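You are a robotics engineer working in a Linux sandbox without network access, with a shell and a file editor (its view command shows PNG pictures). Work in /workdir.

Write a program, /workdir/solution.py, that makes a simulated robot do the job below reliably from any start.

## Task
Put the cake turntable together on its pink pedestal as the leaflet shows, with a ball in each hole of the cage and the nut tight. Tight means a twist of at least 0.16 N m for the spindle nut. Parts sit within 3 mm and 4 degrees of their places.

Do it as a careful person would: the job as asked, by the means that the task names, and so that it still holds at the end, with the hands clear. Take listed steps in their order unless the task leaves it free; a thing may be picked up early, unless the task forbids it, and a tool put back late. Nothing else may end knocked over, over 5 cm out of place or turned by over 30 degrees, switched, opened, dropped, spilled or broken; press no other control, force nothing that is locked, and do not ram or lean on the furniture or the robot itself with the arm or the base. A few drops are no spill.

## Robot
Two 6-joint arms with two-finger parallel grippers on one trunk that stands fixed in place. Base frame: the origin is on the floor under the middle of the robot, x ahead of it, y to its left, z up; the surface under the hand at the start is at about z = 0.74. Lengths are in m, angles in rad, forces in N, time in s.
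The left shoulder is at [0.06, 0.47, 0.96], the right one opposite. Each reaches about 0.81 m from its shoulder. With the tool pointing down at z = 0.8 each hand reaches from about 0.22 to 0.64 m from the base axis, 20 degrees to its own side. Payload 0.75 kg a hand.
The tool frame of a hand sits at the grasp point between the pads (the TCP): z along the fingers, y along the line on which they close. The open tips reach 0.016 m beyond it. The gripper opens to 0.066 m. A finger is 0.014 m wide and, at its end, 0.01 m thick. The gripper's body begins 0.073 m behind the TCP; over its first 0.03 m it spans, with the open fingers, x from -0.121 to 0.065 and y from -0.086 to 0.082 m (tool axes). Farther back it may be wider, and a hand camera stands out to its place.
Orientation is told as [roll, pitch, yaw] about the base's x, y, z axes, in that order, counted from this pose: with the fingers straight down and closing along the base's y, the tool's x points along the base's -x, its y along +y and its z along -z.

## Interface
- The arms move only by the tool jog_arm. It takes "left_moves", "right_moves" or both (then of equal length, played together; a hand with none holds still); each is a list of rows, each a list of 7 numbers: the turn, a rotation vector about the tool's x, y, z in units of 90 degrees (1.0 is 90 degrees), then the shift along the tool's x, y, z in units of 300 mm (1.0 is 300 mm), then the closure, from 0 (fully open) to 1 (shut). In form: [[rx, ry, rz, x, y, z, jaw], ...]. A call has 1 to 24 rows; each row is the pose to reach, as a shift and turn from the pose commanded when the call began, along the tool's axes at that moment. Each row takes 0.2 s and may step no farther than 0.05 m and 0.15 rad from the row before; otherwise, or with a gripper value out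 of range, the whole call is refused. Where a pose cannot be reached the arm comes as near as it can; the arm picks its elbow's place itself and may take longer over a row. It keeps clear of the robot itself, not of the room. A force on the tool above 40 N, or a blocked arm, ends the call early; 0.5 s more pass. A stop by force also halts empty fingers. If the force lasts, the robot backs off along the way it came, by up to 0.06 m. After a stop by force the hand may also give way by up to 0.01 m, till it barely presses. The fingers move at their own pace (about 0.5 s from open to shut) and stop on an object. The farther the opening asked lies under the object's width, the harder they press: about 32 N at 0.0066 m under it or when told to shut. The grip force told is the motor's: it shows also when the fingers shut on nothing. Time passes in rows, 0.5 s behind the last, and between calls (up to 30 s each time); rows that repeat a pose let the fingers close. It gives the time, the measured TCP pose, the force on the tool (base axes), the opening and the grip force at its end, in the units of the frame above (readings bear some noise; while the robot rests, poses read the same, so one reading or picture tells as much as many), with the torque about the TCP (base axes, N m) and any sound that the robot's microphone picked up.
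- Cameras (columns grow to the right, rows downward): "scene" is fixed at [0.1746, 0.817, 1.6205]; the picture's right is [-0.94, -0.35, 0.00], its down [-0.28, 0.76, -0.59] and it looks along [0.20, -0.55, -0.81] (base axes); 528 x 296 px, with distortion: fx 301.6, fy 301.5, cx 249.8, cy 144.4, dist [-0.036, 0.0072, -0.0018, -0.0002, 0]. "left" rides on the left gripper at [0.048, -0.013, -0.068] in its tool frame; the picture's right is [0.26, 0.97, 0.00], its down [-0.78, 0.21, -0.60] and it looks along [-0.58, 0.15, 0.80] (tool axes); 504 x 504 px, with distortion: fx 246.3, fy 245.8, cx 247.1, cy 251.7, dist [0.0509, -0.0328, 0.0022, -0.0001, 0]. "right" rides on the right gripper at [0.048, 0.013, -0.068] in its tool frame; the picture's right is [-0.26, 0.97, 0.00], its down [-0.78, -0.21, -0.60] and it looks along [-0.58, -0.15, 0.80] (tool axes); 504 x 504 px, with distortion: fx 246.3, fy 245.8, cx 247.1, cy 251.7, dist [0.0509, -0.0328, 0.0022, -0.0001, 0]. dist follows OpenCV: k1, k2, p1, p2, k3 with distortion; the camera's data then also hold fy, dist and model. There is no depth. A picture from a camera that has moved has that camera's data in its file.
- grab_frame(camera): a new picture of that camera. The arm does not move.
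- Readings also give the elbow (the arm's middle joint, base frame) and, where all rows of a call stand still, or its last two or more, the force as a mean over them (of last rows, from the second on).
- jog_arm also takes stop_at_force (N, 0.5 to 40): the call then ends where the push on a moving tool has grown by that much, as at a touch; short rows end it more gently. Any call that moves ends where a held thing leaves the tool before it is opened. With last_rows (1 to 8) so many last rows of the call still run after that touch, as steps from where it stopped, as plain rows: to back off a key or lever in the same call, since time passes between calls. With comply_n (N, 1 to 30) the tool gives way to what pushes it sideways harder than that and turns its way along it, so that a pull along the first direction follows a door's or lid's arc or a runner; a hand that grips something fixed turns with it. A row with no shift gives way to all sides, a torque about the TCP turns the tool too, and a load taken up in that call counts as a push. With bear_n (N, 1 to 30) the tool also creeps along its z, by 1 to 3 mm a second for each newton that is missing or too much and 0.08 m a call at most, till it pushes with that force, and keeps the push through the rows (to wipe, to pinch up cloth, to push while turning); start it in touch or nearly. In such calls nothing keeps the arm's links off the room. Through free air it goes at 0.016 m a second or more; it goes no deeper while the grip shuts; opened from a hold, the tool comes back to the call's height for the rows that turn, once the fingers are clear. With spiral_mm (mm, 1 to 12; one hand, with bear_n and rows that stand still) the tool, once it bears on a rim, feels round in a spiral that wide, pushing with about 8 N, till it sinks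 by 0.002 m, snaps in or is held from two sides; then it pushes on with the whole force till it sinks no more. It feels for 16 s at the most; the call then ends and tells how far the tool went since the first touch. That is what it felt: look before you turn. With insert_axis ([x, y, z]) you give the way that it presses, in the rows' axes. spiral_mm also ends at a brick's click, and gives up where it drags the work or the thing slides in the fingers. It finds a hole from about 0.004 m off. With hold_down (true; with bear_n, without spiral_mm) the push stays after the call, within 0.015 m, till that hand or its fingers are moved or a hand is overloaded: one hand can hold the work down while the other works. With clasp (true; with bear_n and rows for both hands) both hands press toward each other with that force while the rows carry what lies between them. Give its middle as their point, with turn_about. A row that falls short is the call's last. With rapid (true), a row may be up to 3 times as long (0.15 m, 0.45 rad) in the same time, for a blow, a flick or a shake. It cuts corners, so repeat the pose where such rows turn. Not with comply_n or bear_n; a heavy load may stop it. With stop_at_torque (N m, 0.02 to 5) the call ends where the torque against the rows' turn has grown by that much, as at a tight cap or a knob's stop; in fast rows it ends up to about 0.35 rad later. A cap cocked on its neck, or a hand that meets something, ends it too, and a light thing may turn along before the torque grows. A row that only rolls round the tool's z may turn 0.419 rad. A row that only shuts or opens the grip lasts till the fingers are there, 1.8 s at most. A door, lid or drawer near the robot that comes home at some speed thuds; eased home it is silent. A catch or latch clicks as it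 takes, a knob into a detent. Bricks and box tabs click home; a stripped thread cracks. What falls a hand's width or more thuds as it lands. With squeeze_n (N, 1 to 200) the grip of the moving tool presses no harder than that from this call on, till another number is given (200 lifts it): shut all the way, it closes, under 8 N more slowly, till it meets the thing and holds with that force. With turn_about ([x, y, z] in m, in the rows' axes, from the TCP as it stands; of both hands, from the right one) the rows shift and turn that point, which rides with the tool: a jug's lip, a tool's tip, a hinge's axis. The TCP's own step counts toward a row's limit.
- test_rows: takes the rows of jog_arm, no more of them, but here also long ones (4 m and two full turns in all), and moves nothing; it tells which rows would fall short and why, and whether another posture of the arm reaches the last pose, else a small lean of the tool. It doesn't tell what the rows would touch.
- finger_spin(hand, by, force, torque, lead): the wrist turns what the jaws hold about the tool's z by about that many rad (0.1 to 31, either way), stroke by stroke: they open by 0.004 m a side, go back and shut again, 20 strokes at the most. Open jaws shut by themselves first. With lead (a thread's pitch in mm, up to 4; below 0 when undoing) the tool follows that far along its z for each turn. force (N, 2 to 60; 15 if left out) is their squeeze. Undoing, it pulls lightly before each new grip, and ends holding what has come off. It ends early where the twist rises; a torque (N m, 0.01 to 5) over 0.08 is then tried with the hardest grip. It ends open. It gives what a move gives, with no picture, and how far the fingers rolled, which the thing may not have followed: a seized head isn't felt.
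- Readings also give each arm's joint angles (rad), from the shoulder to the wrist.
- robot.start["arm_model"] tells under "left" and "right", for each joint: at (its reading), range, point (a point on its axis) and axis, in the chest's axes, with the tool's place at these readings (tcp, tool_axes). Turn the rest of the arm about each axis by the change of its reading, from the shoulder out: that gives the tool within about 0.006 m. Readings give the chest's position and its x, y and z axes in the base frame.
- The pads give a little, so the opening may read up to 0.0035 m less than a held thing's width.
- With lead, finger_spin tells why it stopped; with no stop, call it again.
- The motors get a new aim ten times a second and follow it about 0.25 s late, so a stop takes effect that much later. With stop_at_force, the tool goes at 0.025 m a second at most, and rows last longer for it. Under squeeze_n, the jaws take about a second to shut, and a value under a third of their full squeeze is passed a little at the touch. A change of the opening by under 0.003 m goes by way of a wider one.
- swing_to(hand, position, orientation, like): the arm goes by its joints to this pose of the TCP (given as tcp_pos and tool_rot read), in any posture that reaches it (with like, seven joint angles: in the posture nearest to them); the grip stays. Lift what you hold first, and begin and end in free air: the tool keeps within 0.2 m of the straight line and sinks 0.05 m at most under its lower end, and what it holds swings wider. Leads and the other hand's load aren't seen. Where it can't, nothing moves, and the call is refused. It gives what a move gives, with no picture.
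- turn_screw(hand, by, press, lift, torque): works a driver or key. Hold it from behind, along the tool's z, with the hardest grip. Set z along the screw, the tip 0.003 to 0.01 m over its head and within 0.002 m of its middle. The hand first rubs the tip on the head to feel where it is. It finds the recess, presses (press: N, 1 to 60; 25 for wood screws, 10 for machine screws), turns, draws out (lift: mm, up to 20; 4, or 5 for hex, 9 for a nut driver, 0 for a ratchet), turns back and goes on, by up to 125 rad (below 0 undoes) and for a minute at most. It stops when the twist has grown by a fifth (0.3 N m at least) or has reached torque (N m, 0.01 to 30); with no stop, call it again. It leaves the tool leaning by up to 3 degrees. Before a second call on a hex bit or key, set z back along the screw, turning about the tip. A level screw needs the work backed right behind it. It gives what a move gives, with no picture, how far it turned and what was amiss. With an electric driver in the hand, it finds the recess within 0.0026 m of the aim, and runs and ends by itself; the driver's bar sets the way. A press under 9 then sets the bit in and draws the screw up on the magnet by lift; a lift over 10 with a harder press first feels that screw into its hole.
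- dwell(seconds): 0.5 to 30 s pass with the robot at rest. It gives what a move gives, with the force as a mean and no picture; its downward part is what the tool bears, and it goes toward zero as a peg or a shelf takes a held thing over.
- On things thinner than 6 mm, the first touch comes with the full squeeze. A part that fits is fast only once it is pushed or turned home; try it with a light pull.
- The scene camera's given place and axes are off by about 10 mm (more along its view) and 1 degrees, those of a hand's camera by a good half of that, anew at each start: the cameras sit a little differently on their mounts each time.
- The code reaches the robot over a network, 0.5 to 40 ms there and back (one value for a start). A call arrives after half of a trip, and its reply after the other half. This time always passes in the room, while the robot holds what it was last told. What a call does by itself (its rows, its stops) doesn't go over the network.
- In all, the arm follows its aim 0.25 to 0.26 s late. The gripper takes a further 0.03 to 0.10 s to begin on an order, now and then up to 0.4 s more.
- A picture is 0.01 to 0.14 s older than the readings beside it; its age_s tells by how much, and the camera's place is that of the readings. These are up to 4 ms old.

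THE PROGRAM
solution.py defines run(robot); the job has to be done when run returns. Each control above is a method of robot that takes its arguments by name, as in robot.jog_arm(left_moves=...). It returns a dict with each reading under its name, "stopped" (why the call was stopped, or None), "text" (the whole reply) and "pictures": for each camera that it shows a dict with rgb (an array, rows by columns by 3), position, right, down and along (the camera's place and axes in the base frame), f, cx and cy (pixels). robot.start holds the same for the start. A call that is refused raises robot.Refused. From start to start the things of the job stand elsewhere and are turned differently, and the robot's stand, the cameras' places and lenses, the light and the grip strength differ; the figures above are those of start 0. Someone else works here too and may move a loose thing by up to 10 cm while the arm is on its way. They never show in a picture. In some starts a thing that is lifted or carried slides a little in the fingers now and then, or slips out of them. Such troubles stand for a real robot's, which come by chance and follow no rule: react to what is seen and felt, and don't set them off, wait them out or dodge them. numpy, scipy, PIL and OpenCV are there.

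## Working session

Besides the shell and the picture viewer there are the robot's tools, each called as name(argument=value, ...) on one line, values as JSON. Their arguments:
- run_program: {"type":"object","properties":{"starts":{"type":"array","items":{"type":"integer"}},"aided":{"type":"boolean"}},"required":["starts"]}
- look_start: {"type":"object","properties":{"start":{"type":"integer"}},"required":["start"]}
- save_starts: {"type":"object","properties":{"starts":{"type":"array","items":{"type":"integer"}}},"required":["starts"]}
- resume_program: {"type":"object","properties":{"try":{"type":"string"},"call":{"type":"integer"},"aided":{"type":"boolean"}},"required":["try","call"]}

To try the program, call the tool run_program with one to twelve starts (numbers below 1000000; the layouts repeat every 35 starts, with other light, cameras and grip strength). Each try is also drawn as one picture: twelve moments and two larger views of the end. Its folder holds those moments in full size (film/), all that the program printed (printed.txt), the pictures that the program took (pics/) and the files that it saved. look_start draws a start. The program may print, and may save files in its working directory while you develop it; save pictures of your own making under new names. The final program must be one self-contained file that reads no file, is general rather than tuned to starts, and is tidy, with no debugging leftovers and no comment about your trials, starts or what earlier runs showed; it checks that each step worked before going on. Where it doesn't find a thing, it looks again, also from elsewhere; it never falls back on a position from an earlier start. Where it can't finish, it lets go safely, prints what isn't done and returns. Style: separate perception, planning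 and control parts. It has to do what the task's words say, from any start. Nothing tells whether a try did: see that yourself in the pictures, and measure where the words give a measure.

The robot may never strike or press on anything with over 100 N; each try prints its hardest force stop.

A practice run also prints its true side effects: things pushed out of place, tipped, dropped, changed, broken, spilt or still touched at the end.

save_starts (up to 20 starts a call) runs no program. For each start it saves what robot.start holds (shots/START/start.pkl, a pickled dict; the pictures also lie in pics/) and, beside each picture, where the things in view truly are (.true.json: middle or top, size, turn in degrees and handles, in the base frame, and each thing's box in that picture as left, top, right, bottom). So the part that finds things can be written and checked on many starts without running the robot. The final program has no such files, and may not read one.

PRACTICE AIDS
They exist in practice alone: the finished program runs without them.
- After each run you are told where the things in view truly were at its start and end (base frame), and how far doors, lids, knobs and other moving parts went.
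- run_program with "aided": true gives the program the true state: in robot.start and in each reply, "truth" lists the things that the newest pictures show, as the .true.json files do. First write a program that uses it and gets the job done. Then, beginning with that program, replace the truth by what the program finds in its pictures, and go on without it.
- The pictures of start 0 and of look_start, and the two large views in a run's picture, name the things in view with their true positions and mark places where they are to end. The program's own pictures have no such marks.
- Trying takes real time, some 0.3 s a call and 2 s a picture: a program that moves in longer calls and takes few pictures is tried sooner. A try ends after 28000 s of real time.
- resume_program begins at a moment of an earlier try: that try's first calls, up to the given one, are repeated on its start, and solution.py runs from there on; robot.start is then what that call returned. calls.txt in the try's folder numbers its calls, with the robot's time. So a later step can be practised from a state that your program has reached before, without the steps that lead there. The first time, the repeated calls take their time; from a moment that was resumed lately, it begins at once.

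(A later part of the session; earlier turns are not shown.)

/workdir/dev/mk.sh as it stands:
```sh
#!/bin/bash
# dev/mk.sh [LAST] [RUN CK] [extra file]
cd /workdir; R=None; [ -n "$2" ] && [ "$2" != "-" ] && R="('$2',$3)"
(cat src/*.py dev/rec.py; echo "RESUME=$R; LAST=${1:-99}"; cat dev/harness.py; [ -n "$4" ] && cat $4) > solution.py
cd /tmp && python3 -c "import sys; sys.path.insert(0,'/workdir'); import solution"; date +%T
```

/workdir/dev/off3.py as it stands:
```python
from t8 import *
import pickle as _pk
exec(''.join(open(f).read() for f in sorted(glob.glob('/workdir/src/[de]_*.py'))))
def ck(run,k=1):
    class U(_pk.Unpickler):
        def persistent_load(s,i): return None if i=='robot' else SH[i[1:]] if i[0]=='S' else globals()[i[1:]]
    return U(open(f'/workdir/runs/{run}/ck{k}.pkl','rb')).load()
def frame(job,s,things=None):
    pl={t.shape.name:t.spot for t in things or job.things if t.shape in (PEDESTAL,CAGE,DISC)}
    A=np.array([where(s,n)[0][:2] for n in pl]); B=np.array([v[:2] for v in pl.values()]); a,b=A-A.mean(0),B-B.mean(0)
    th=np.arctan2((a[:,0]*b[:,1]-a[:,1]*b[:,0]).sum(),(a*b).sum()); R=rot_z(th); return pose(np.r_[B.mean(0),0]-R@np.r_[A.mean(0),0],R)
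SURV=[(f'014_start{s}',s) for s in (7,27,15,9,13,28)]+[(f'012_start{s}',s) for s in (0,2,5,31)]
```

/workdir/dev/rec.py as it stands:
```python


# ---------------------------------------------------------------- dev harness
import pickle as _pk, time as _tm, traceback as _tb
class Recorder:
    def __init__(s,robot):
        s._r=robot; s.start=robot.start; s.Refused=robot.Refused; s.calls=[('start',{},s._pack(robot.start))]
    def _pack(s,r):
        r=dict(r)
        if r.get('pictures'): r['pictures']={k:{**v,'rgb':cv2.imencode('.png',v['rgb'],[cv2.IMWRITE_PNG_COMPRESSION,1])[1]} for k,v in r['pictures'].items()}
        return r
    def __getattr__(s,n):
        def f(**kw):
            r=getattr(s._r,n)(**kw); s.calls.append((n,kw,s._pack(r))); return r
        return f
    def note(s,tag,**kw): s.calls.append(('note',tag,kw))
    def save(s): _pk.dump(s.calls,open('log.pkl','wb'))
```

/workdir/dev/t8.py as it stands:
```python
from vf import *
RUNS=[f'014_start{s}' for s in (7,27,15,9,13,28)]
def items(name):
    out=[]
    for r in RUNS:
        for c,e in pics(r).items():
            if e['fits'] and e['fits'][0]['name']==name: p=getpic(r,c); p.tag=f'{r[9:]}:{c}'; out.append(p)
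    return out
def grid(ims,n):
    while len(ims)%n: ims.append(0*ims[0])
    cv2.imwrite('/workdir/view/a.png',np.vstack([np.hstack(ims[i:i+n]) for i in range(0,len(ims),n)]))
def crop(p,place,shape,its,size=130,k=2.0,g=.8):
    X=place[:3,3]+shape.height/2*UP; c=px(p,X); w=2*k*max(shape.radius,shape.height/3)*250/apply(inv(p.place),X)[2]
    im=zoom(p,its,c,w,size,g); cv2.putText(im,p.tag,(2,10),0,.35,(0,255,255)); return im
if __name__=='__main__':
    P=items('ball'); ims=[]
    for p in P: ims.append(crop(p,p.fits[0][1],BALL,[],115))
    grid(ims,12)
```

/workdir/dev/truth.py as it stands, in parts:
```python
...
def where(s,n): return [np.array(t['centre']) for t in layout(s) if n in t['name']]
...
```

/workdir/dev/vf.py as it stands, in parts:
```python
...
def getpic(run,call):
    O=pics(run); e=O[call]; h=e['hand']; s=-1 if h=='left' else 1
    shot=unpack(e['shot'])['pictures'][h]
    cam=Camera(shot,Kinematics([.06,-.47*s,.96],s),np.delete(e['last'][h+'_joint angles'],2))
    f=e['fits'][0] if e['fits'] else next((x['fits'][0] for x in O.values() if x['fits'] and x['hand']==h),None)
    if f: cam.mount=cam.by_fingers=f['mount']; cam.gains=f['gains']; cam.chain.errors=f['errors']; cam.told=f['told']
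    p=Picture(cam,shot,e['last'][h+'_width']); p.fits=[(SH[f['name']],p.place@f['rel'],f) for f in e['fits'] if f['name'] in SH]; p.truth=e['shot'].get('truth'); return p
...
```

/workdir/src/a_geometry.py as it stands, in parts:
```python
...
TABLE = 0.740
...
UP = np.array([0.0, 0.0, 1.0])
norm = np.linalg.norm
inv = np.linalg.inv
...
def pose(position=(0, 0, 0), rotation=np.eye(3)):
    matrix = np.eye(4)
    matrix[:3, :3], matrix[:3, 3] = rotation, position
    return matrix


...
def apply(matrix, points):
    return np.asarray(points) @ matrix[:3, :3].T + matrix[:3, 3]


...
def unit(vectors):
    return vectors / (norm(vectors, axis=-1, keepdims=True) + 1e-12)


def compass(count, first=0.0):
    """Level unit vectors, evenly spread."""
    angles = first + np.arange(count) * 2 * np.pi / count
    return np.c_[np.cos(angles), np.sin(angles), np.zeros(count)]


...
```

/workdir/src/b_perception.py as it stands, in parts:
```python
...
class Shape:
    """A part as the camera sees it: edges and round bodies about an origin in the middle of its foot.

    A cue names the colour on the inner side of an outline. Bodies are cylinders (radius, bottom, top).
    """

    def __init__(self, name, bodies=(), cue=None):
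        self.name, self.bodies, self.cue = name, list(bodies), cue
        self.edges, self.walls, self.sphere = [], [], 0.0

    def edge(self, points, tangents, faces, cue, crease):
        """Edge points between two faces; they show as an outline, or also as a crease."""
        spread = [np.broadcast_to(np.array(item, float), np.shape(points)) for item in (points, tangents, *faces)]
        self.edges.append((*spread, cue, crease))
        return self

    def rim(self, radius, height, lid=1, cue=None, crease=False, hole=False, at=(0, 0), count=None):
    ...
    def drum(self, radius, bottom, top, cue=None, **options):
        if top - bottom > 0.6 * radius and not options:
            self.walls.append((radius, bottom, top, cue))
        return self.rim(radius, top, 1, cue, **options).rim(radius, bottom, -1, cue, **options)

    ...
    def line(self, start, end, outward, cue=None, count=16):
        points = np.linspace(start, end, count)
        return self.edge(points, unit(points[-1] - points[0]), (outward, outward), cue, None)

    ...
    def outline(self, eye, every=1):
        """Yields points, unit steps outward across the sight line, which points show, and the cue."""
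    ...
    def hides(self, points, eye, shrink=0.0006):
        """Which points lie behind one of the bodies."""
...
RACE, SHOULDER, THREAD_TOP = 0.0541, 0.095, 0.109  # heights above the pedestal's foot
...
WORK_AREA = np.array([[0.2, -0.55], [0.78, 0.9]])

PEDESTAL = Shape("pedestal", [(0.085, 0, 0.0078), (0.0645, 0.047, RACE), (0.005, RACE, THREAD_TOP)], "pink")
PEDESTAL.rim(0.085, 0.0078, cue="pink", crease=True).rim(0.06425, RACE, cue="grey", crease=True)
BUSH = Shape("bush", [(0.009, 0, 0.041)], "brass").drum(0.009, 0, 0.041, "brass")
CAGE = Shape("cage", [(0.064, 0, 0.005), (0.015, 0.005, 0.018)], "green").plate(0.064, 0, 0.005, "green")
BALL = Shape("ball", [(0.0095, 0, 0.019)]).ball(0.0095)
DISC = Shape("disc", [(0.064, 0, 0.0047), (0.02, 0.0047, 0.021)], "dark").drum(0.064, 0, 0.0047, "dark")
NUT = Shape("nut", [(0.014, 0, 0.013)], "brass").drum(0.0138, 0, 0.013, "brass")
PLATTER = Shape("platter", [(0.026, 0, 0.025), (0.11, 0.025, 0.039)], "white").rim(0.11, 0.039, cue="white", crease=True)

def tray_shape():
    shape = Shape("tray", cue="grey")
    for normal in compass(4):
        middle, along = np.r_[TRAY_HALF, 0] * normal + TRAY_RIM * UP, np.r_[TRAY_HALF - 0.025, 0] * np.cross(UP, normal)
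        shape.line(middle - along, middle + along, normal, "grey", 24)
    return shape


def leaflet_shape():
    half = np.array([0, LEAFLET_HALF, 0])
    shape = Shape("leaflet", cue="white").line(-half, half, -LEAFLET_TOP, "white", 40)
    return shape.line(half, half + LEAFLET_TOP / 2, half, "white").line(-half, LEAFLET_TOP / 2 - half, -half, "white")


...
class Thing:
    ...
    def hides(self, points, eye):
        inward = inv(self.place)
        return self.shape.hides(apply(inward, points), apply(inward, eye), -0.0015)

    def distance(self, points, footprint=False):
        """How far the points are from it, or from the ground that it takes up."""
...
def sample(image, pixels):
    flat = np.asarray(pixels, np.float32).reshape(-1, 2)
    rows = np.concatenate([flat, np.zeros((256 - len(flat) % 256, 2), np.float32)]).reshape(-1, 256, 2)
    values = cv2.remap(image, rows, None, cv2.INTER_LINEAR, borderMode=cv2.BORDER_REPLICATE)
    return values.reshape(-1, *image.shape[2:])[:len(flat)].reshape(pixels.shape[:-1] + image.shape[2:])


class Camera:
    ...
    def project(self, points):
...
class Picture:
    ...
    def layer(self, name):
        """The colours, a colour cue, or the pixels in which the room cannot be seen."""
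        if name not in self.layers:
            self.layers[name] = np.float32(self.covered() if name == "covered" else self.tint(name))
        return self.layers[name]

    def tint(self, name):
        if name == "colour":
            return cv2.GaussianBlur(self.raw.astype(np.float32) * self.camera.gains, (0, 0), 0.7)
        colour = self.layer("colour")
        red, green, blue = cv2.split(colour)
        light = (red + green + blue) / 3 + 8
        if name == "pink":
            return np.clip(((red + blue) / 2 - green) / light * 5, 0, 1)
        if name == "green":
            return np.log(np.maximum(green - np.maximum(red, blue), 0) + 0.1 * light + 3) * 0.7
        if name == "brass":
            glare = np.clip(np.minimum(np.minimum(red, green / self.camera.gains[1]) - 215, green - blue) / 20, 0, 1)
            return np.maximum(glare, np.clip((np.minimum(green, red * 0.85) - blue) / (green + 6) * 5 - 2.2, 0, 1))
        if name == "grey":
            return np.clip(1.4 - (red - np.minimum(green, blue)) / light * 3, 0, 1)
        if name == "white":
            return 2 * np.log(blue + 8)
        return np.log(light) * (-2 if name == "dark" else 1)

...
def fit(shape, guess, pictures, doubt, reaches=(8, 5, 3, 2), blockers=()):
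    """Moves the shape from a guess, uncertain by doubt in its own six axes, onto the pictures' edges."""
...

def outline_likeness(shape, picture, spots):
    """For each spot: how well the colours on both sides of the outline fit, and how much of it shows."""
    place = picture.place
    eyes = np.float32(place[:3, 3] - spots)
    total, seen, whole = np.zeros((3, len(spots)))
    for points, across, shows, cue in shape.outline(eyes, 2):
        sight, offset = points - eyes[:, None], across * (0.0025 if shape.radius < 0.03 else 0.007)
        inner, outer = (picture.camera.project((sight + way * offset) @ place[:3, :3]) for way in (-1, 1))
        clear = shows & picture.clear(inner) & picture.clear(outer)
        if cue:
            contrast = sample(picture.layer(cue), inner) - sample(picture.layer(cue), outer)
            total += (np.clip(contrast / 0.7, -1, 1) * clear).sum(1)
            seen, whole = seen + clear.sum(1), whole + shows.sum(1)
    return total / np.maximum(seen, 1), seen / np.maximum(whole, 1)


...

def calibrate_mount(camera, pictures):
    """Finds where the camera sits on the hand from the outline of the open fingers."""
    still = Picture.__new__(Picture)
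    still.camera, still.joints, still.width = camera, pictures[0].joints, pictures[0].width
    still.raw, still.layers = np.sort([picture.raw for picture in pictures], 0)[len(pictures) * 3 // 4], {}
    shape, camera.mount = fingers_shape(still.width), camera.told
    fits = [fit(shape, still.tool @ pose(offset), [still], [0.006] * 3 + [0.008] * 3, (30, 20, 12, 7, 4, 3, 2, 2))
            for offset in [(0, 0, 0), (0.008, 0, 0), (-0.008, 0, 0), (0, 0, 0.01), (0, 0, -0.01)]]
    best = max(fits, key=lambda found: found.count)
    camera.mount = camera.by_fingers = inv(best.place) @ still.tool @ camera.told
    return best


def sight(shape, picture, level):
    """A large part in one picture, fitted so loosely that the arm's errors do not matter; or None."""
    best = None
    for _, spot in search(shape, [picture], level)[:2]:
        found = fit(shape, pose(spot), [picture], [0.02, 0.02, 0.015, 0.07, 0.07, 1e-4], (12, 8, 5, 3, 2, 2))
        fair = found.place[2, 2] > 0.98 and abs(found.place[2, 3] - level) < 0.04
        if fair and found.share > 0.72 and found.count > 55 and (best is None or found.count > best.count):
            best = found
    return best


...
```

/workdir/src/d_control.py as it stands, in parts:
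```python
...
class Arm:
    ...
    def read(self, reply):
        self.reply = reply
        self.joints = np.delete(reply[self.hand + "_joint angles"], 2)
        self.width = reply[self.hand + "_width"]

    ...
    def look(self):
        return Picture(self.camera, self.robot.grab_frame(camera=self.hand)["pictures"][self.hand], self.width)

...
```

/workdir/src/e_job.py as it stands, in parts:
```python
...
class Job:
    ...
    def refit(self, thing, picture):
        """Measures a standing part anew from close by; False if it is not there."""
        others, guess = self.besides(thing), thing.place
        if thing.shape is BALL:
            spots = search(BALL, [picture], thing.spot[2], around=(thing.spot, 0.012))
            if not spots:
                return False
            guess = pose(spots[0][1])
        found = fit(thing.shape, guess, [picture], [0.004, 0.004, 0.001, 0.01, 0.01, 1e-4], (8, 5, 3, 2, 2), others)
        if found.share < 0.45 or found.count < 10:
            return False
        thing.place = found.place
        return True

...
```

View /workdir/view/a.png

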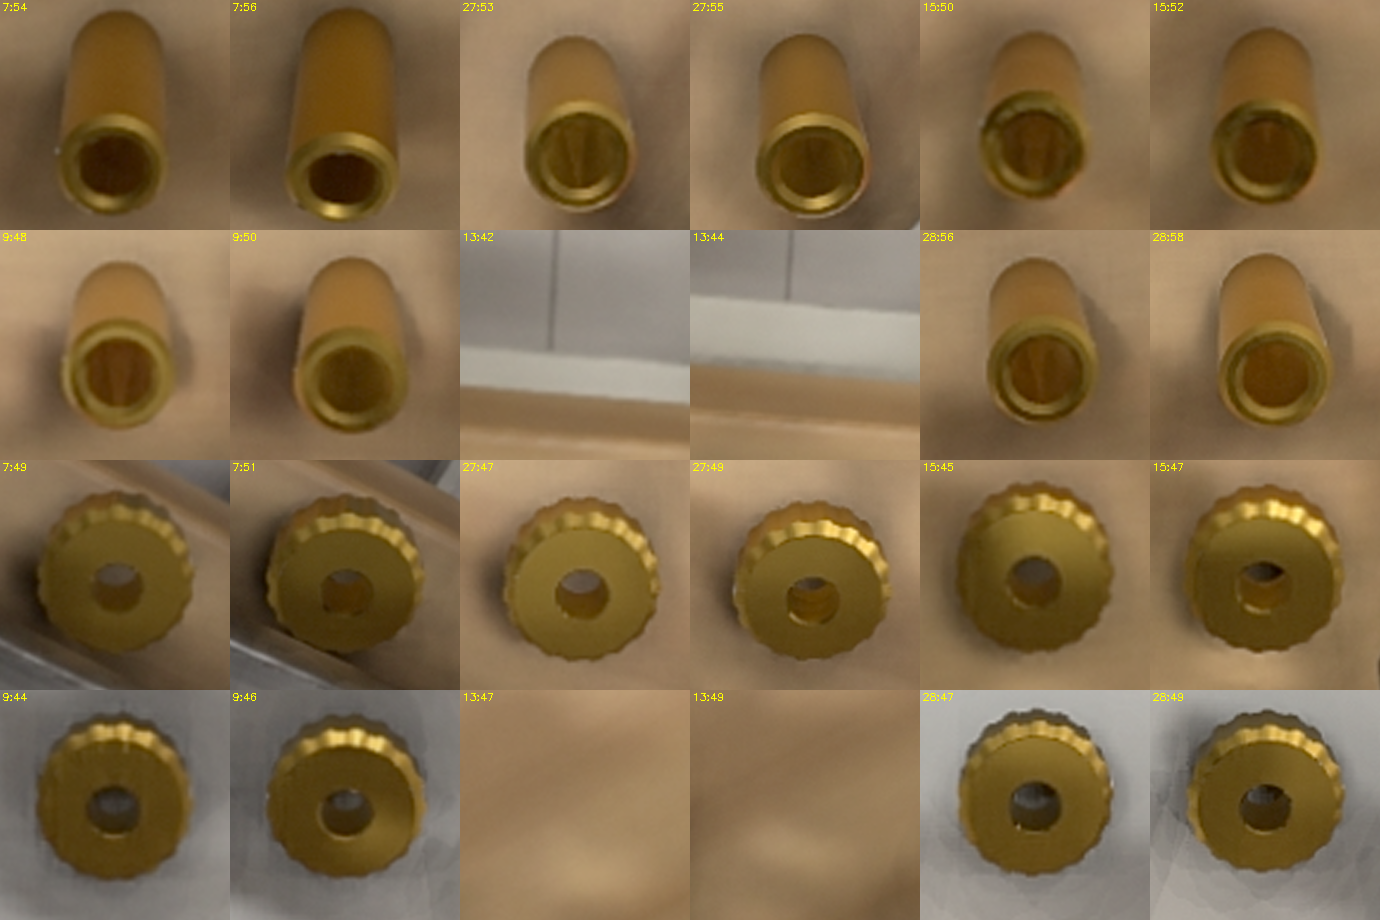

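```bash
cd /workdir && python3 - <<'E'
p='src/b_perception.py'; s=open(p).read()
def rep(a,b,n=1):
    global s
    assert s.count(a)>=1,a
    s=s.replace(a,b)
rep('''    A cue names the colour on the inner side of an outline. Bodies are cylinders (radius, bottom, top).
    """

    def __init__(self, name, bodies=(), cue=None):
        self.name, self.bodies, self.cue = name, list(bodies), cue
''','''    Bodies are cylinders (radius, bottom, top). A cue names the colour on the inner side of an outline;
    a hint names what must show near the part's middle for a spot to be worth a closer look.
    """

    def __init__(self, name, bodies=(), hint=None):
        self.name, self.bodies, self.hint = name, list(bodies), hint
''')
rep('(0.005, RACE, THREAD_TOP)], "pink")','(0.005, RACE, THREAD_TOP)])')
rep('''BUSH = Shape("bush", [(0.009, 0, 0.041)], "brass").drum(0.009, 0, 0.041, "brass")''',
    '''BUSH = Shape("bush", [(0.009, 0, 0.041)], "brass").drum(0.009, 0.0005, 0.0402, "yellow")''')
rep('(0.015, 0.005, 0.018)], "green")','(0.015, 0.005, 0.018)])')
rep('''[(0.0095, 0, 0.019)]).ball''','''[(0.0095, 0, 0.019)], "glint").ball''')
rep('(0.02, 0.0047, 0.021)], "dark")','(0.02, 0.0047, 0.021)])')
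rep('''.drum(0.0138, 0, 0.013, "brass")''','''.drum(0.0137, 0.001, 0.0118, "yellow")''')
rep('(0.11, 0.025, 0.039)], "white")','(0.11, 0.025, 0.039)])')
rep('Shape("tray", cue="grey")','Shape("tray")'); rep('Shape("leaflet", cue="white")','Shape("leaflet")')
rep('''        if name == "brass":
            glare = np.clip(np.minimum(np.minimum(red, green / self.camera.gains[1]) - 215, green - blue) / 20, 0, 1)
            return np.maximum(glare, np.clip((np.minimum(green, red * 0.85) - blue) / (green + 6) * 5 - 2.2, 0, 1))
''','''        if name == "yellow":
            glare = np.clip(np.minimum(np.minimum(red, green / self.camera.gains[1]) - 215, green - blue) / 20, 0, 1)
            return np.maximum(3 * glare, 5 * (np.minimum(green, red * 0.95) - blue) / (green + 6))
        if name == "brass":
            return cv2.dilate(self.layer("yellow"), np.ones((15, 15))) > 2.5
        if name == "glint":
            peaks = cv2.morphologyEx(np.log(light), cv2.MORPH_TOPHAT, np.ones((11, 11)))
            return cv2.dilate(peaks, np.ones((21, 21))) > 0.12
''')
rep('''        return np.log(light) * (-2 if name == "dark" else 1)''','''        return -2 * np.log(light)''')
a=s.index('def outline_likeness'); b=s.index('def calibrate_mount')
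s=s[:a]+'''def outline_likeness(shape, picture, spots, rotation):
    """For each spot: how well the colours on both sides of the outline fit, and how much of it shows."""
    place = picture.place
    eyes, inward = np.float32((place[:3, 3] - spots) @ rotation), np.float32(rotation.T @ place[:3, :3])
    total, seen, whole = np.zeros((3, len(spots)))
    for points, across, shows, cue in shape.outline(eyes, 2):
        sight, offset = points - eyes[:, None], across * (0.002 if shape.radius < 0.03 else 0.007)
        inner, outer = (picture.camera.project((sight + way * offset) @ inward) for way in (-1, 1))
        clear = shows & picture.clear(inner) & picture.clear(outer)
        if cue:
            contrast = sample(picture.layer(cue), inner) - sample(picture.layer(cue), outer)
            total += (np.clip(contrast / 0.7, -1, 1) * clear).sum(1)
            seen, whole = seen + clear.sum(1), whole + shows.sum(1)
    return total / np.maximum(seen, 1), seen / np.maximum(whole, 1)


def ball_pattern(picture, spots):
    """Pixels on seven rings about each ball: four in the core that mirrors the room, the rim, two beyond."""
    inward, radius = inv(picture.place), BALL.sphere
    sight = apply(inward, spots + radius * UP)
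    level, middle = unit(np.cross(sight, [0, 1, 0])), picture.camera.project(sight)
    axes = [picture.camera.project(sight + radius * way) - middle for way in (level, np.cross(unit(sight), level))]
    rise = picture.camera.project(apply(inward, spots + 1.2 * radius * UP)) - middle
    rings = np.array([0.15, 0.35, 0.55, 0.75, 0.95, 1.2, 1.5])[:, None, None]
    around = np.einsum("rai,inj->nraj", rings * compass(16)[:, :2], np.array(axes))
    return middle[:, None, None] + around + rise[:, None, None] * (rings < 0.9)


def ball_likeness(shape, picture, spots, rotation):
    """A steel ball shows as a grey core with a glint, closed all round and not part of any bright line."""
    pixels = ball_pattern(picture, spots)
    colours = sample(picture.layer("colour"), pixels) + 8
    logs, light = np.log(colours), np.log(colours.mean(-1))
    blue, core = logs[..., 2] - logs[..., 0], np.sort(light[:, :3].reshape(len(spots), -1))
    peak = core[:, -3:].mean(1)

    def line_through(rings):
        return rings.max(1).reshape(-1, 2, 8).min(1).max(1)

    glint = np.minimum(peak - np.maximum(core[:, :24].mean(1), np.sort(light[:, 3])[:, -5]), 0.6)
    closed = np.log(np.sort(norm(np.diff(logs[:, 1:6], axis=1), axis=-1).sum(1))[:, :3].mean(1) + 0.05)
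    lone = np.clip(peak - line_through(light[:, 4:6]), -0.2, 0.5)
    grey = np.clip(blue[:, :3].mean((1, 2)) - line_through(blue[:, 5:]), -0.2, 0.4)
    tinted = np.minimum(abs(logs[:, :3] @ [-0.5, 1, -0.5]).mean((1, 2)), 0.2)
    shade = np.clip(np.median(light[:, 5:], (1, 2)) - np.median(light[:, 3:5], (1, 2)), -0.3, 0.2)
    score = 0.4 * glint + 0.37 * closed + 1.15 * lone + 0.65 * grey - 5.5 * tinted + shade + 0.04
    return np.maximum(score, 0), picture.clear(pixels).mean((1, 2)) ** 3


def search(shape, pictures, level, things=(), around=None, least=0.25, rotation=np.eye(3)):
    """Places where the pictures together show such a part, as (score, pose), best first.

    The level is the height of the part's lowest point; around is a middle and how far from it to look."""
    low, high = WORK_AREA if around is None else (around[0][:2] - around[1], around[0][:2] + around[1])
    step = 0.008 if shape.radius > 0.03 else 0.002 if (high - low).max() > 0.05 else 0.001
    level += shape.height / 2 if rotation[2, 2] > 0.5 else shape.radius
    middles = np.stack(np.meshgrid(*map(np.arange, low, high, [step] * 2), level), -1).reshape(-1, 3)
    for thing in things:
        middles = middles[thing.distance(middles) > 0.6 * min(shape.radius, shape.height / 2)]
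    spots, (total, weights) = middles - shape.height / 2 * rotation[:, 2], np.zeros((2, len(middles)))
    for picture in pictures:
        place = picture.place
        ranges = norm(middles - place[:3, 3], axis=1)
        pixels = picture.camera.project(apply(inv(place), middles))
        keep = np.flatnonzero((abs(pixels - picture.camera.centre) < 290).all(1) & (ranges < 0.52))
        if shape.hint:
            keep = keep[picture.clear(pixels[keep])]
        for thing in things:
            keep = keep[~thing.hides(middles[keep], place[:3, 3])]
        weight = 1 / np.maximum(ranges, 0.2) ** 2
        if shape.hint:
            near = sample(picture.layer(shape.hint), pixels[keep]) > 0.5
            weights[keep[~near]] += weight[keep[~near]]
            keep = keep[near]
        for some in (keep[first:first + 8000] for first in range(0, len(keep), 8000)):
            score, showing = (ball_likeness if shape.sphere else outline_likeness)(shape, picture, spots[some], rotation)
            counts = weight[some] * showing * (showing > 0.4)
            total[some] += score * counts
            weights[some] += counts
    scores, found = total / (weights + 2), []
    while len(found) < 12 and len(spots) and scores.max() > least:
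        near = norm(spots - spots[scores.argmax()], axis=1) < 1.7 * shape.radius
        crest = np.maximum(scores - 0.8 * scores.max(), 0) * near
        found.append((scores.max(), pose(crest @ spots / crest.sum(), rotation)))
        scores[near] = -1
    return found


'''+s[b:]
rep('''    for _, spot in search(shape, [picture], level)[:2]:
        found = fit(shape, pose(spot), [picture]''','''    for _, guess in search(shape, [picture], level)[:2]:
        found = fit(shape, guess, [picture]''')
open(p,'w').write(s)
E
cd dev; export OMP_NUM_THREADS=1 OPENBLAS_NUM_THREADS=1; cat > t9.py <<'E'
from off3 import *
for run,s in SURV:
    job=ck(run); G=frame(job,s); t0=time.time()
    th=[t for t in job.things if t.shape not in (BALL,BUSH,NUT)]
    o=''
    for sh,n in((BUSH,'bush'),(NUT,'nut'),(BALL,'steel')):
        T=[apply(G,b) for b in where(s,n)]
        C=search(sh,job.pictures,TABLE+.002,th,least=.1)
        d=lambda sp:min(norm((sp[:3,3]-t)[:2]) for t in T)
        o+=n+': '+' '.join('%.2f%s'%(sc,'*%.0f'%(1e3*d(sp)) if d(sp)<.01 else '') for sc,sp in C[:8 if sh is BALL else 3])+' | '
    print(s,o,'%.0fs'%(time.time()-t0))
E
python3 t9.py
```

```text
7 bush: 0.92*1 0.58 0.43 | nut: 0.87*0 0.54 0.25 | steel: 1.04*1 0.93*3 0.86*1 0.85*3 0.81*4 0.66*1 0.27 0.23 |  20s
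27 bush: 0.96*0 0.41 0.19 | nut: 0.92*0 0.47 0.21 | steel: 0.97*2 0.91*0 0.70*2 0.70*1 0.69*2 0.67*2 0.41 0.23 |  13s
15 bush: 0.77*1 0.39 0.35 | nut: 0.90*1 0.41 0.16 | steel: 0.90*2 0.85*1 0.83*5 0.78*1 0.74*1 0.69*1 0.25 0.24 |  9s
9 bush: 0.94*0 0.53 0.31 | nut: 0.89*1 0.46 0.10 | steel: 0.96*1 0.90*0 0.82*2 0.75*3 0.74*2 0.52*2 0.38 0.17 |  11s
13 bush: 0.83*2 0.43 0.22 | nut: 0.94*1 0.45 0.16 | steel: 0.96*0 0.96*1 0.93*2 0.71*1 0.61*1 0.60*2 0.23 0.22 |  14s
28 bush: 0.94*1 0.56 0.33 | nut: 0.94*2 0.48 0.29 | steel: 0.97*4 0.92*0 0.74*3 0.68*3 0.63*1 0.59*1 0.19 0.19 |  12s
0 bush: 0.87*2 0.54 0.52 | nut: 0.89*1 0.55 0.43 | steel: 0.91*1 0.83*2 0.76*2 0.75*1 0.66*0 0.61*2 0.32 0.23 |  11s
2 bush: 0.72*1 0.44 0.29 | nut: 0.95*0 0.45 0.30 | steel: 1.00*0 0.99*1 0.90*2 0.90*2 0.81*3 0.78*2 0.15 0.15 |  9s
5 bush: 0.93*1 0.62 0.50 | nut: 0.90*2 0.57 0.44 | steel: 1.06*1 1.03*1 0.92*1 0.89*2 0.83*2 0.64*1 0.21 0.19 |  8s
31 bush: 0.90*2 0.36 0.33 | nut: 0.64*1 0.38 0.29 | steel: 0.94*1 0.92*2 0.90*1 0.88*1 0.81*2 0.64*1 0.25 0.22 |  15s
```

```bash
cd /workdir/dev; export OMP_NUM_THREADS=1 OPENBLAS_NUM_THREADS=1; cat > t12.py <<'E'
from t8 import *
ims=[]
for n,sh,k in(('bush',BUSH,1.5),('nut',NUT,1.5),('ball',BALL,1.5)):
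    P=items(n)+([getpic('012_start5',43),getpic('012_start31',43)] if n=='bush' else []); prev=None; o=[]
    for i,p in enumerate(P):
        g=p.fits[0][1]; C=search(sh,[p],g[2,3],around=(g[:3,3],.012),least=0); 
        if not C: o.append('none'); prev=None; continue
        sc,pl=C[0]; f=fit(sh,pl,[p],[.002,.002,.0007,.01,.01,1e-4],(3,2,2) if sh is BALL else (5,3,2,2))
        p.tag='%.2f %.2f'%(sc,f.share); cur=np.r_[pl[:2,3],f.place[:2,3]]
        o.append('%.2f/%.2f'%(sc,f.share)+(' d%.1f,%.1f'%(1e3*norm((cur-prev)[:2]),1e3*norm((cur-prev)[2:])) if i%2 and prev is not None else '')); prev=cur
        if i%2 and (sh is not BALL or i%4==1): ims.append(crop(p,g,sh,[(sh,f.place,(0,255,0))]+[(sh,pl,(0,0,255))]*(sh is BALL),170,k,.7))
    print(n,'; '.join(o))
grid(ims,8)
E
python3 t12.py
```

```text
bush 0.93/0.86; 0.93/0.80 d0.2,0.1; 0.93/0.88; 0.93/0.88 d0.3,0.5; 0.93/0.64; 0.93/0.74 d0.2,0.4; 0.93/0.92; 0.93/0.86 d0.6,0.6; none; none; 0.93/0.82; 0.93/0.84 d0.5,0.4; 0.93/0.60; 0.93/0.96 d135.1,134.1
nut 0.93/0.84; 0.93/0.73 d0.4,0.4; 0.93/0.96; 0.93/0.73 d0.5,0.4; 0.93/0.75; 0.93/0.62 d0.4,0.2; 0.93/0.86; 0.93/0.79 d0.3,0.4; none; none; 0.93/0.82; 0.93/0.61 d0.4,0.2
ball 0.53/0.22; 0.71/0.42 d3.2,3.3; 1.12/0.44; 1.28/0.38 d0.7,0.9; 1.13/0.66; 1.33/0.50 d2.9,3.0; 0.91/0.94; 0.88/0.69 d1.4,0.4; 0.89/0.41; 0.93/0.31 d1.3,2.7; 1.13/0.62; 1.11/0.56 d0.3,1.1; 1.23/0.53; 1.13/0.50 d1.7,2.7; 0.87/0.50; 0.96/0.50 d1.2,1.6; 0.86/0.47; 0.88/0.47 d1.9,2.3; 0.99/0.91; 0.78/0.66 d1.4,0.1; 1.01/0.69; 1.01/0.59 d1.0,0.3; 1.13/0.56; 1.09/0.66 d1.5,1.9; 0.90/0.41; 0.74/0.53 d7.0,6.3; 1.00/0.56; 0.63/0.75 d1.9,2.3; 0.99/0.72; 1.01/0.56 d0.6,0.1; 1.01/0.78; 0.93/0.38 d2.7,1.9; 1.13/0.38; 1.22/0.28 d3.3,3.1; 0.45/0.28; 0.24/0.28 d6.4,7.6; 1.12/0.62; 1.13/0.59 d2.5,1.3; 1.20/0.53; 1.20/0.44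 d0.4,1.6; 0.79/0.50; 0.64/0.50 d2.9,2.6; 1.00/0.31; 0.77/0.22 d5.4,6.0; 1.08/0.53; 1.03/0.34 d3.5,4.9; 1.12/0.69; 1.06/0.34 d1.9,1.3; 1.14/0.50; 1.22/0.53 d1.1,1.3; 1.16/0.50; 1.27/0.53 d2.1,2.5; 1.01/0.97; 0.80/0.88 d1.4,0.3; 0.96/0.97; 0.81/0.84 d1.6,0.2; 1.07/0.78; 1.11/0.34 d2.3,3.3; 1.07/0.41; 1.10/0.66 d0.7,1.1; 0.08/0.28; 0.39/0.28 d2.7,2.4; 1.15/0.62; 1.09/0.47 d3.6,3.6; 1.11/0.47; 1.06/0.41 d2.4,1.1; 1.26/0.56; 1.28/0.38 d1.5,1.5; 0.94/0.97; 0.85/0.62 d0.9,0.5; 0.97/0.88; 0.94/0.66 d0.9,0.1
```

View /workdir/view/a.png

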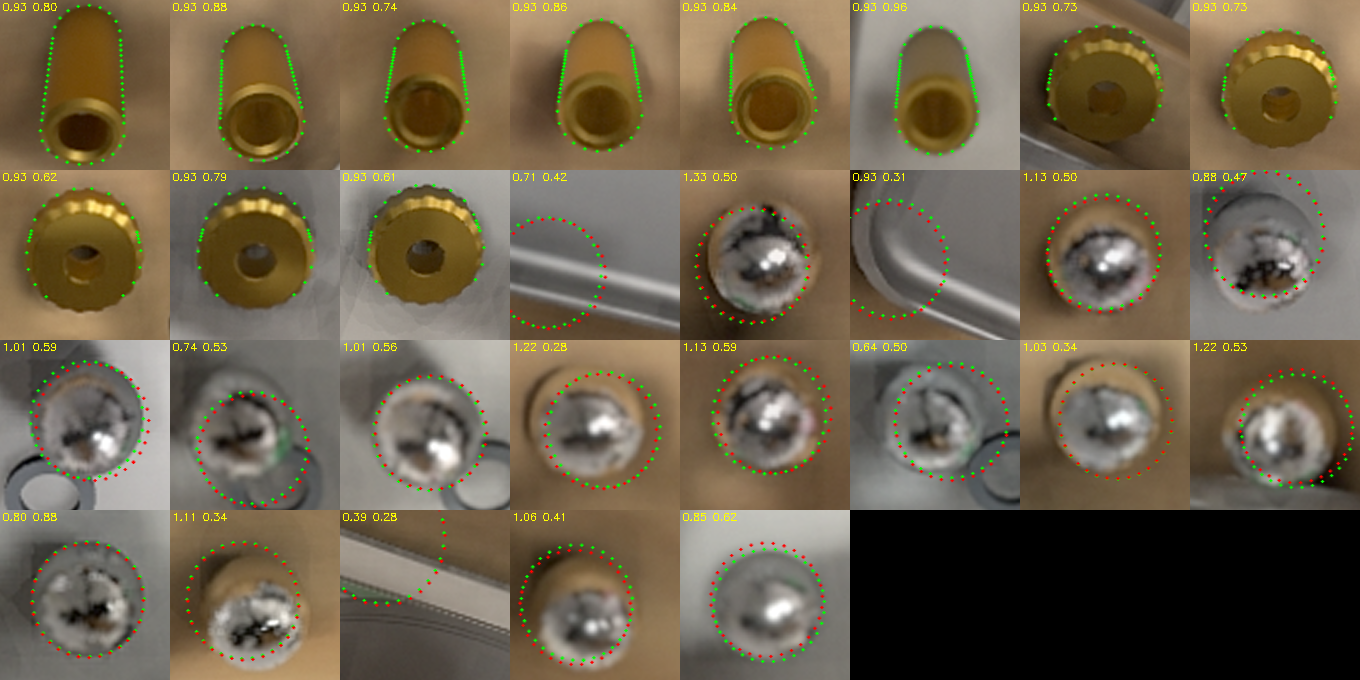

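```bash
cd /workdir/dev; export OMP_NUM_THREADS=1 OPENBLAS_NUM_THREADS=1; cat > t13.py <<'E'
from t8 import *
def pattern(picture, spots, rings, count):
    inward, radius = inv(picture.place), BALL.sphere
    sight = apply(inward, spots + radius * UP)
    level, middle = unit(np.cross(sight, [0, 1, 0])), picture.camera.project(sight)
    axes = [(picture.camera.project(sight + radius * way) - picture.camera.project(sight - radius * way))/2 for way in (level, np.cross(unit(sight), level))]
    rise = picture.camera.project(apply(inward, spots + 1.2 * radius * UP)) - middle
    rings = np.array(rings)[:, None, None]
    around = np.einsum("rai,inj->nraj", rings * compass(count)[:, :2], np.array(axes))
    return middle[:, None, None] + around + rise[:, None, None] * (rings < 0.85)
def loc(p,g,W=(1,1,1),g0=.03):
    L=np.log(cv2.GaussianBlur(p.layer('colour'),(0,0),.8)+8)
    gx,gy=cv2.Sobel(L,-1,1,0)/8,cv2.Sobel(L,-1,0,1)/8
    m=np.sqrt((gx**2+gy**2).mean(-1)); rough=m**2/(m**2+g0**2)
    xs=np.arange(-.012,.0121,.0007); spots=g[:3,3]+np.stack(np.meshgrid(xs,xs,0),-1).reshape(-1,3)
    P=pattern(p,spots,[.25,.45,.6,.72,.92,1.06,1.15,1.28],32); R=sample(rough,P); C=sample(L,P[:,4:7])
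    core=np.sort(R[:,:4].mean(1))[:,:20].mean(1); out=R[:,6:].mean((1,2))
    e=norm(C[:,1]-C[:,0],axis=-1)-1.5*norm(C[:,2]-C[:,1],axis=-1); edge=np.clip(e/.1,-.3,1).mean(1)
    sc=W[0]*core-W[1]*out+W[2]*edge; i=sc.argmax(); w=np.maximum(sc-sc[i]+.1,0)*(norm(spots-spots[i],axis=1)<.004)
    return pose(w@spots/w.sum()),sc[i],core[i],out[i],edge[i]
P=items('ball')
for W in((1,1,0),(1,1,.5),(1,1,1),(1,1.5,1),(.5,1,1),(1,2,.5)):
  for g0 in(.015,.03):
    R=[loc(p,p.fits[0][1],W,g0) for p in P]; fake=np.array([p.tag in('7:45','7:47','7:80','7:82','15:84','15:86','9:75','9:77','28:52','28:54') for p in P])
    X=np.array([r[0][:2,3] for r in R]); d=norm(X[::2]-X[1::2],axis=1)[~fake[::2]]*1e3; S=np.array([r[1] for r in R])
    print(W,g0,'d',np.median(d).round(2),np.sort(d)[-3:],'true',np.sort(S[~fake])[:3],'false',np.sort(S[fake])[-2:])
ims=[]
for p in P:
    r=loc(p,p.fits[0][1],(1,1,1),.03); p.tag='%.2f'%r[1]; ims.append(crop(p,p.fits[0][1],BALL,[(BALL,r[0],(0,255,0))],115,1.6))
grid(ims,12)
E
python3 t13.py
```

```text
(1, 1, 0) 0.015 d 4.87 [16.23 22.11 22.9 ] true [0.18 0.22 0.22] false [0.31 0.35]
(1, 1, 0) 0.03 d 1.78 [ 5.02  8.47 18.04] true [0.26 0.26 0.29] false [0.33 0.35]
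(1, 1, 0.5) 0.015 d 0.87 [5.15 6.69 9.51] true [0.45 0.49 0.49] false [0.45 0.48]
(1, 1, 0.5) 0.03 d 0.77 [5.02 6.4  8.93] true [0.51 0.54 0.55] false [0.47 0.48]
(1, 1, 1) 0.015 d 0.8 [ 6.31  8.37 12.47] true [0.78 0.79 0.8 ] false [0.65 0.7 ]
(1, 1, 1) 0.03 d 0.69 [5.   6.3  8.38] true [0.87 0.87 0.87] false [0.66 0.68]
(1, 1.5, 1) 0.015 d 0.84 [ 8.46 12.43 12.49] true [0.41 0.42 0.45] false [0.33 0.46]
(1, 1.5, 1) 0.03 d 0.71 [5.48 6.37 8.56] true [0.57 0.59 0.61] false [0.44 0.51]
(0.5, 1, 1) 0.015 d 0.82 [ 8.32 12.46 12.47] true [0.32 0.33 0.35] false [0.27 0.33]
(0.5, 1, 1) 0.03 d 0.68 [ 8.35 12.4  12.47] true [0.49 0.5  0.5 ] false [0.37 0.38]
(1, 2, 0.5) 0.015 d 2.69 [12.39 12.56 12.61] true [-0.31 -0.24 -0.2 ] false [-0.05 -0.  ]
(1, 2, 0.5) 0.03 d 0.84 [5.9  6.67 6.68] true [-0.04 -0.    0.05] false [0.11 0.12]
```

View /workdir/view/a.png

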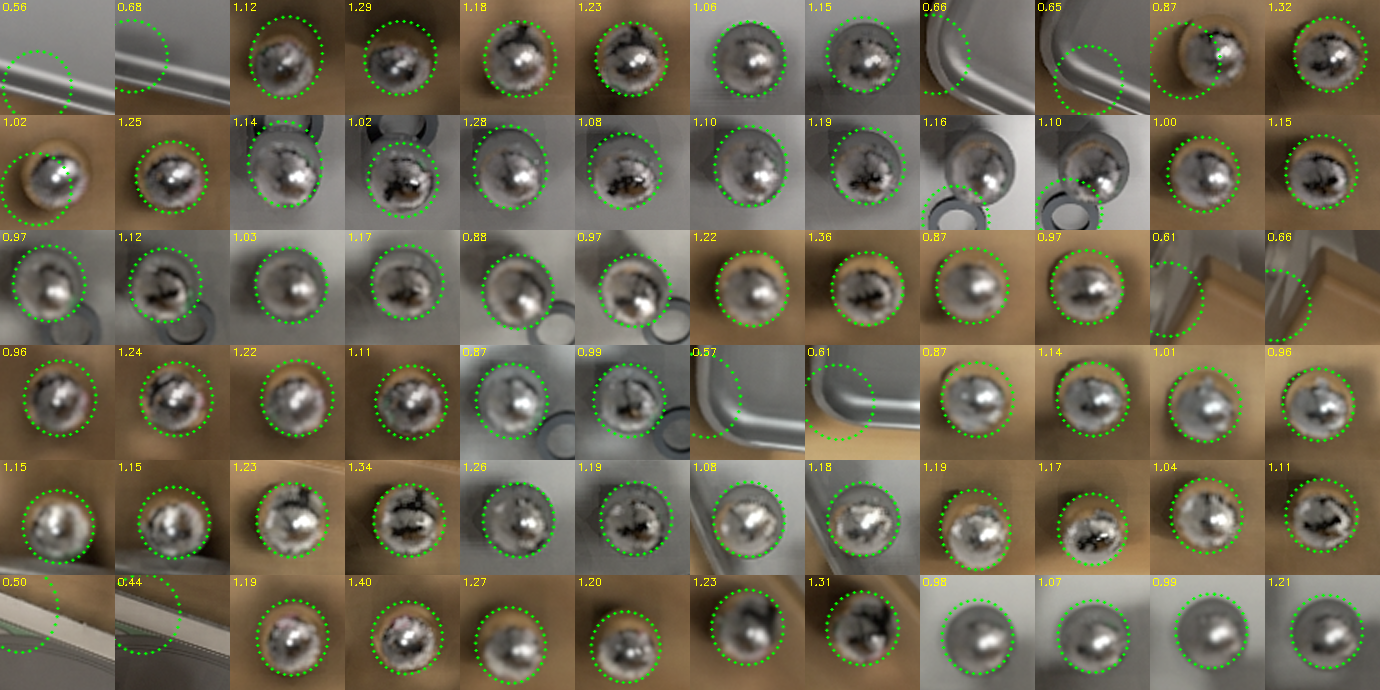

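```bash
cd /workdir/dev; export OMP_NUM_THREADS=1 OPENBLAS_NUM_THREADS=1; python3 - <<'E'
s=open('t13.py').read(); s=s[:s.index('def loc(')]+'''
def feats(p,g,g0=.04):
    L=np.log(cv2.GaussianBlur(p.layer('colour'),(0,0),.8)+8)
    gx,gy=cv2.Sobel(L,-1,1,0)/8,cv2.Sobel(L,-1,0,1)/8
    m=np.sqrt((gx**2+gy**2).mean(-1)); rough=m**2/(m**2+g0**2)
    xs=np.arange(-.012,.0121,.001); spots=g[:3,3]+np.stack(np.meshgrid(xs,xs,0),-1).reshape(-1,3)
    P=pattern(p,spots,[.25,.45,.6,.72,.9,1.05,1.2,1.3],32); R=sample(rough,P); C=sample(p.layer('colour'),P[:,4:7]); C=np.log(C+8)
    core=np.sort(R[:,:4].mean(1))[:,:20].mean(1); out=R[:,6:].mean((1,2))
    e=norm(C[:,1]-C[:,0],axis=-1)-1.5*norm(C[:,2]-C[:,1],axis=-1); edge=np.clip(e/.1,-.3,1).mean(1)
    return spots,np.c_[core,-out,edge,ball_likeness(BALL,p,spots,None)[0]]
def loc(F,W):
    spots,f=F; sc=f@W/sum(W); i=sc.argmax(); w=np.maximum(sc-.9*sc[i],0)*(norm(spots-spots[i],axis=1)<.016)
    return pose(w@spots/w.sum()),sc[i]
P=items('ball'); F=[feats(p,p.fits[0][1]) for p in P]
fake=np.array([p.tag in('7:45','7:47','7:80','7:82','15:84','15:86','9:75','9:77','28:52','28:54') for p in P])
for W in((1,1,1,1),(1,1,1,.5),(1,1.5,1,1),(1,2,1,1),(0,1,1,1),(0,1,1,.5),(0,0,1,.5),(1,1,2,1),(1,2,2,1),(1,2,0,1)):
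    R=[loc(f,W) for f in F]; 
    X=np.array([r[0][:2,3] for r in R]); d=norm(X[::2]-X[1::2],axis=1)[~fake[::2]]*1e3; S=np.array([r[1] for r in R])
    print(W,'d',np.median(d).round(2),np.sort(d)[-3:],'true',np.sort(S[~fake])[:3],'false',np.sort(S[fake])[-2:])
ims=[]
for p,f in zip(P,F):
    r=loc(f,(1,1.5,1,1)); p.tag='%.2f'%r[1]; ims.append(crop(p,p.fits[0][1],BALL,[(BALL,r[0],(0,255,0))],100,1.5))
grid(ims,12)
'''
open('t13.py','w').write(s)
E
python3 t13.py
```

```text
(1, 1, 1, 1) d 0.8 [2.02 2.09 2.41] true [0.34 0.39 0.4 ] false [0.35 0.35]
(1, 1, 1, 0.5) d 0.77 [1.73 2.78 4.55] true [0.28 0.34 0.36] false [0.24 0.26]
(1, 1.5, 1, 1) d 0.88 [1.92 2.32 2.33] true [0.25 0.31 0.31] false [0.26 0.27]
(1, 2, 1, 1) d 0.84 [1.97 2.24 2.86] true [0.18 0.23 0.24] false [0.2 0.2]
(0, 1, 1, 1) d 0.78 [2.19 2.48 2.82] true [0.24 0.28 0.29] false [0.24 0.25]
(0, 1, 1, 0.5) d 1.03 [ 2.74  6.46 11.59] true [0.12 0.2  0.21] false [0.12 0.12]
(0, 0, 1, 0.5) d 0.75 [1.68 1.84 2.56] true [0.55 0.58 0.62] false [0.42 0.45]
(1, 1, 2, 1) d 0.85 [1.7  2.74 3.81] true [0.36 0.43 0.44] false [0.31 0.31]
(1, 2, 2, 1) d 0.91 [1.71 2.77 7.82] true [0.21 0.28 0.3 ] false [0.19 0.19]
(1, 2, 0, 1) d 1.53 [3.37 3.55 3.9 ] true [0.16 0.17 0.18] false [0.23 0.25]/workdir/dev/t13.py:23: RuntimeWarning: invalid value encountered in divide
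  return pose(w@spots/w.sum()),sc[i]
```

View /workdir/view/a.png

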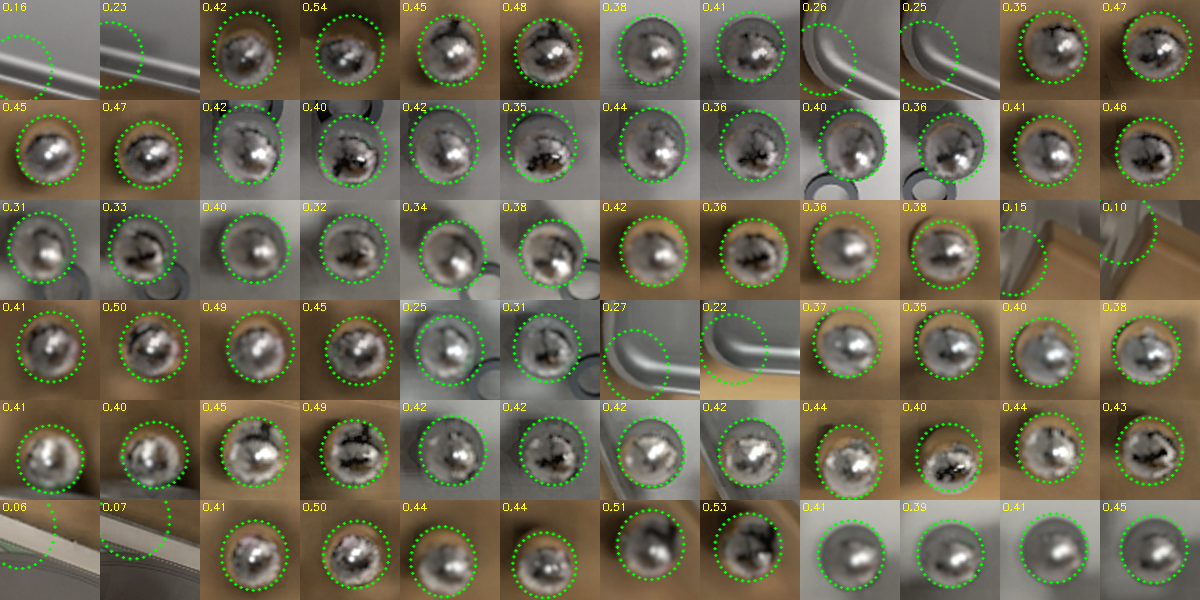

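```bash
cd /workdir && python3 - <<'E'
p='src/b_perception.py'; s=open(p).read()
def rep(a,b):
    global s
    assert s.count(a)==1,a
    s=s.replace(a,b)
rep('''def ball_pattern(picture, spots):
    """Pixels on seven rings about each ball: four in the core that mirrors the room, the rim, two beyond."""''',
'''def ball_rings(picture, spots, rings, count):
    """Pixels on rings about each ball; the inner ones follow the core, in which it mirrors the room."""''')
rep('''    rings = np.array([0.15, 0.35, 0.55, 0.75, 0.95, 1.2, 1.5])[:, None, None]
    around = np.einsum("rai,inj->nraj", rings * compass(16)[:, :2], np.array(axes))
    return middle[:, None, None] + around + rise[:, None, None] * (rings < 0.9)''','''    rings = np.array(rings)[:, None, None]
    around = np.einsum("rai,inj->nraj", rings * compass(count)[:, :2], np.array(axes))
    return middle[:, None, None] + around + rise[:, None, None] * (rings < 0.8)''')
rep('''    axes = [picture.camera.project(sight + radius * way) - middle for way in (level, np.cross(unit(sight), level))]
''','''    axes = [(picture.camera.project(sight + radius * way) - picture.camera.project(sight - radius * way)) / 2
            for way in (level, np.cross(unit(sight), level))]
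''')
rep("pixels = ball_pattern(picture, spots)","pixels = ball_rings(picture, spots, (0.15, 0.35, 0.55, 0.75, 0.95, 1.2, 1.5), 16)")
rep('''    return np.maximum(score, 0), picture.clear(pixels).mean((1, 2)) ** 3''',
'''    rim = np.log(sample(picture.layer("colour"), ball_rings(picture, spots, (0.9, 1.05, 1.2), 32)) + 8)
    steps = norm(np.diff(rim, axis=1), axis=-1)
    outline = np.clip(10 * steps[:, 0] - 15 * steps[:, 1], -0.3, 1).mean(1)
    return np.maximum(0.5 * np.maximum(score, 0) + 0.8 * outline, 0), picture.clear(pixels).mean((1, 2)) ** 3''')
open(p,'w').write(s)
p='src/e_job.py'; s=open(p).read()
rep('''            guess = pose(spots[0][1])
''','''            thing.place = spots[0][1]
            return True
''')
rep('around=(thing.spot, 0.012))','around=(thing.spot, 0.012), least=0.5)')
open(p,'w').write(s)
E
cd dev; export OMP_NUM_THREADS=1 OPENBLAS_NUM_THREADS=1; sed -i "s/for sh,n in((BUSH,'bush'),(NUT,'nut'),(BALL,'steel'))/for sh,n in((BALL,'steel'),)/" t9.py; python3 t9.py; cd ..; dev/mk.sh 99 012_start0 3 dev/e1.py
```

```text
7 steel: 0.92*1 0.70*1 0.66*2 0.58*1 0.58*1 0.46*3 0.44 0.43 |  25s
27 steel: 0.80 0.78*1 0.62*1 0.53*1 0.44*1 0.42*2 0.42 0.40 |  14s
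15 steel: 0.69*3 0.68*2 0.63*1 0.52*2 0.51 0.47 0.46*1 0.40*4 |  17s
9 steel: 0.78*1 0.61*2 0.60*1 0.58*0 0.55*3 0.38 0.35 0.34*1 |  17s
13 steel: 0.79*1 0.75*1 0.75*1 0.56 0.50 0.49*2 0.48 0.45 |  17s
28 steel: 0.77*1 0.58*1 0.49*2 0.44 0.42 0.41*2 0.39*4 0.38 |  13s
0 steel: 0.69*0 0.58*0 0.57*1 0.50*1 0.49 0.48*0 0.45 0.45 |  12s
2 steel: 0.81*0 0.79*1 0.65*1 0.63*1 0.54*1 0.46*1 0.39 0.36 |  11s
5 steel: 0.92*1 0.90*1 0.81*2 0.60*2 0.57*1 0.50*1 0.45 0.44 |  10s
31 steel: 0.72*1 0.70*0 0.65 0.65 0.64*1 0.60*2 0.54 0.53*0 |  10s
11:50:16
```

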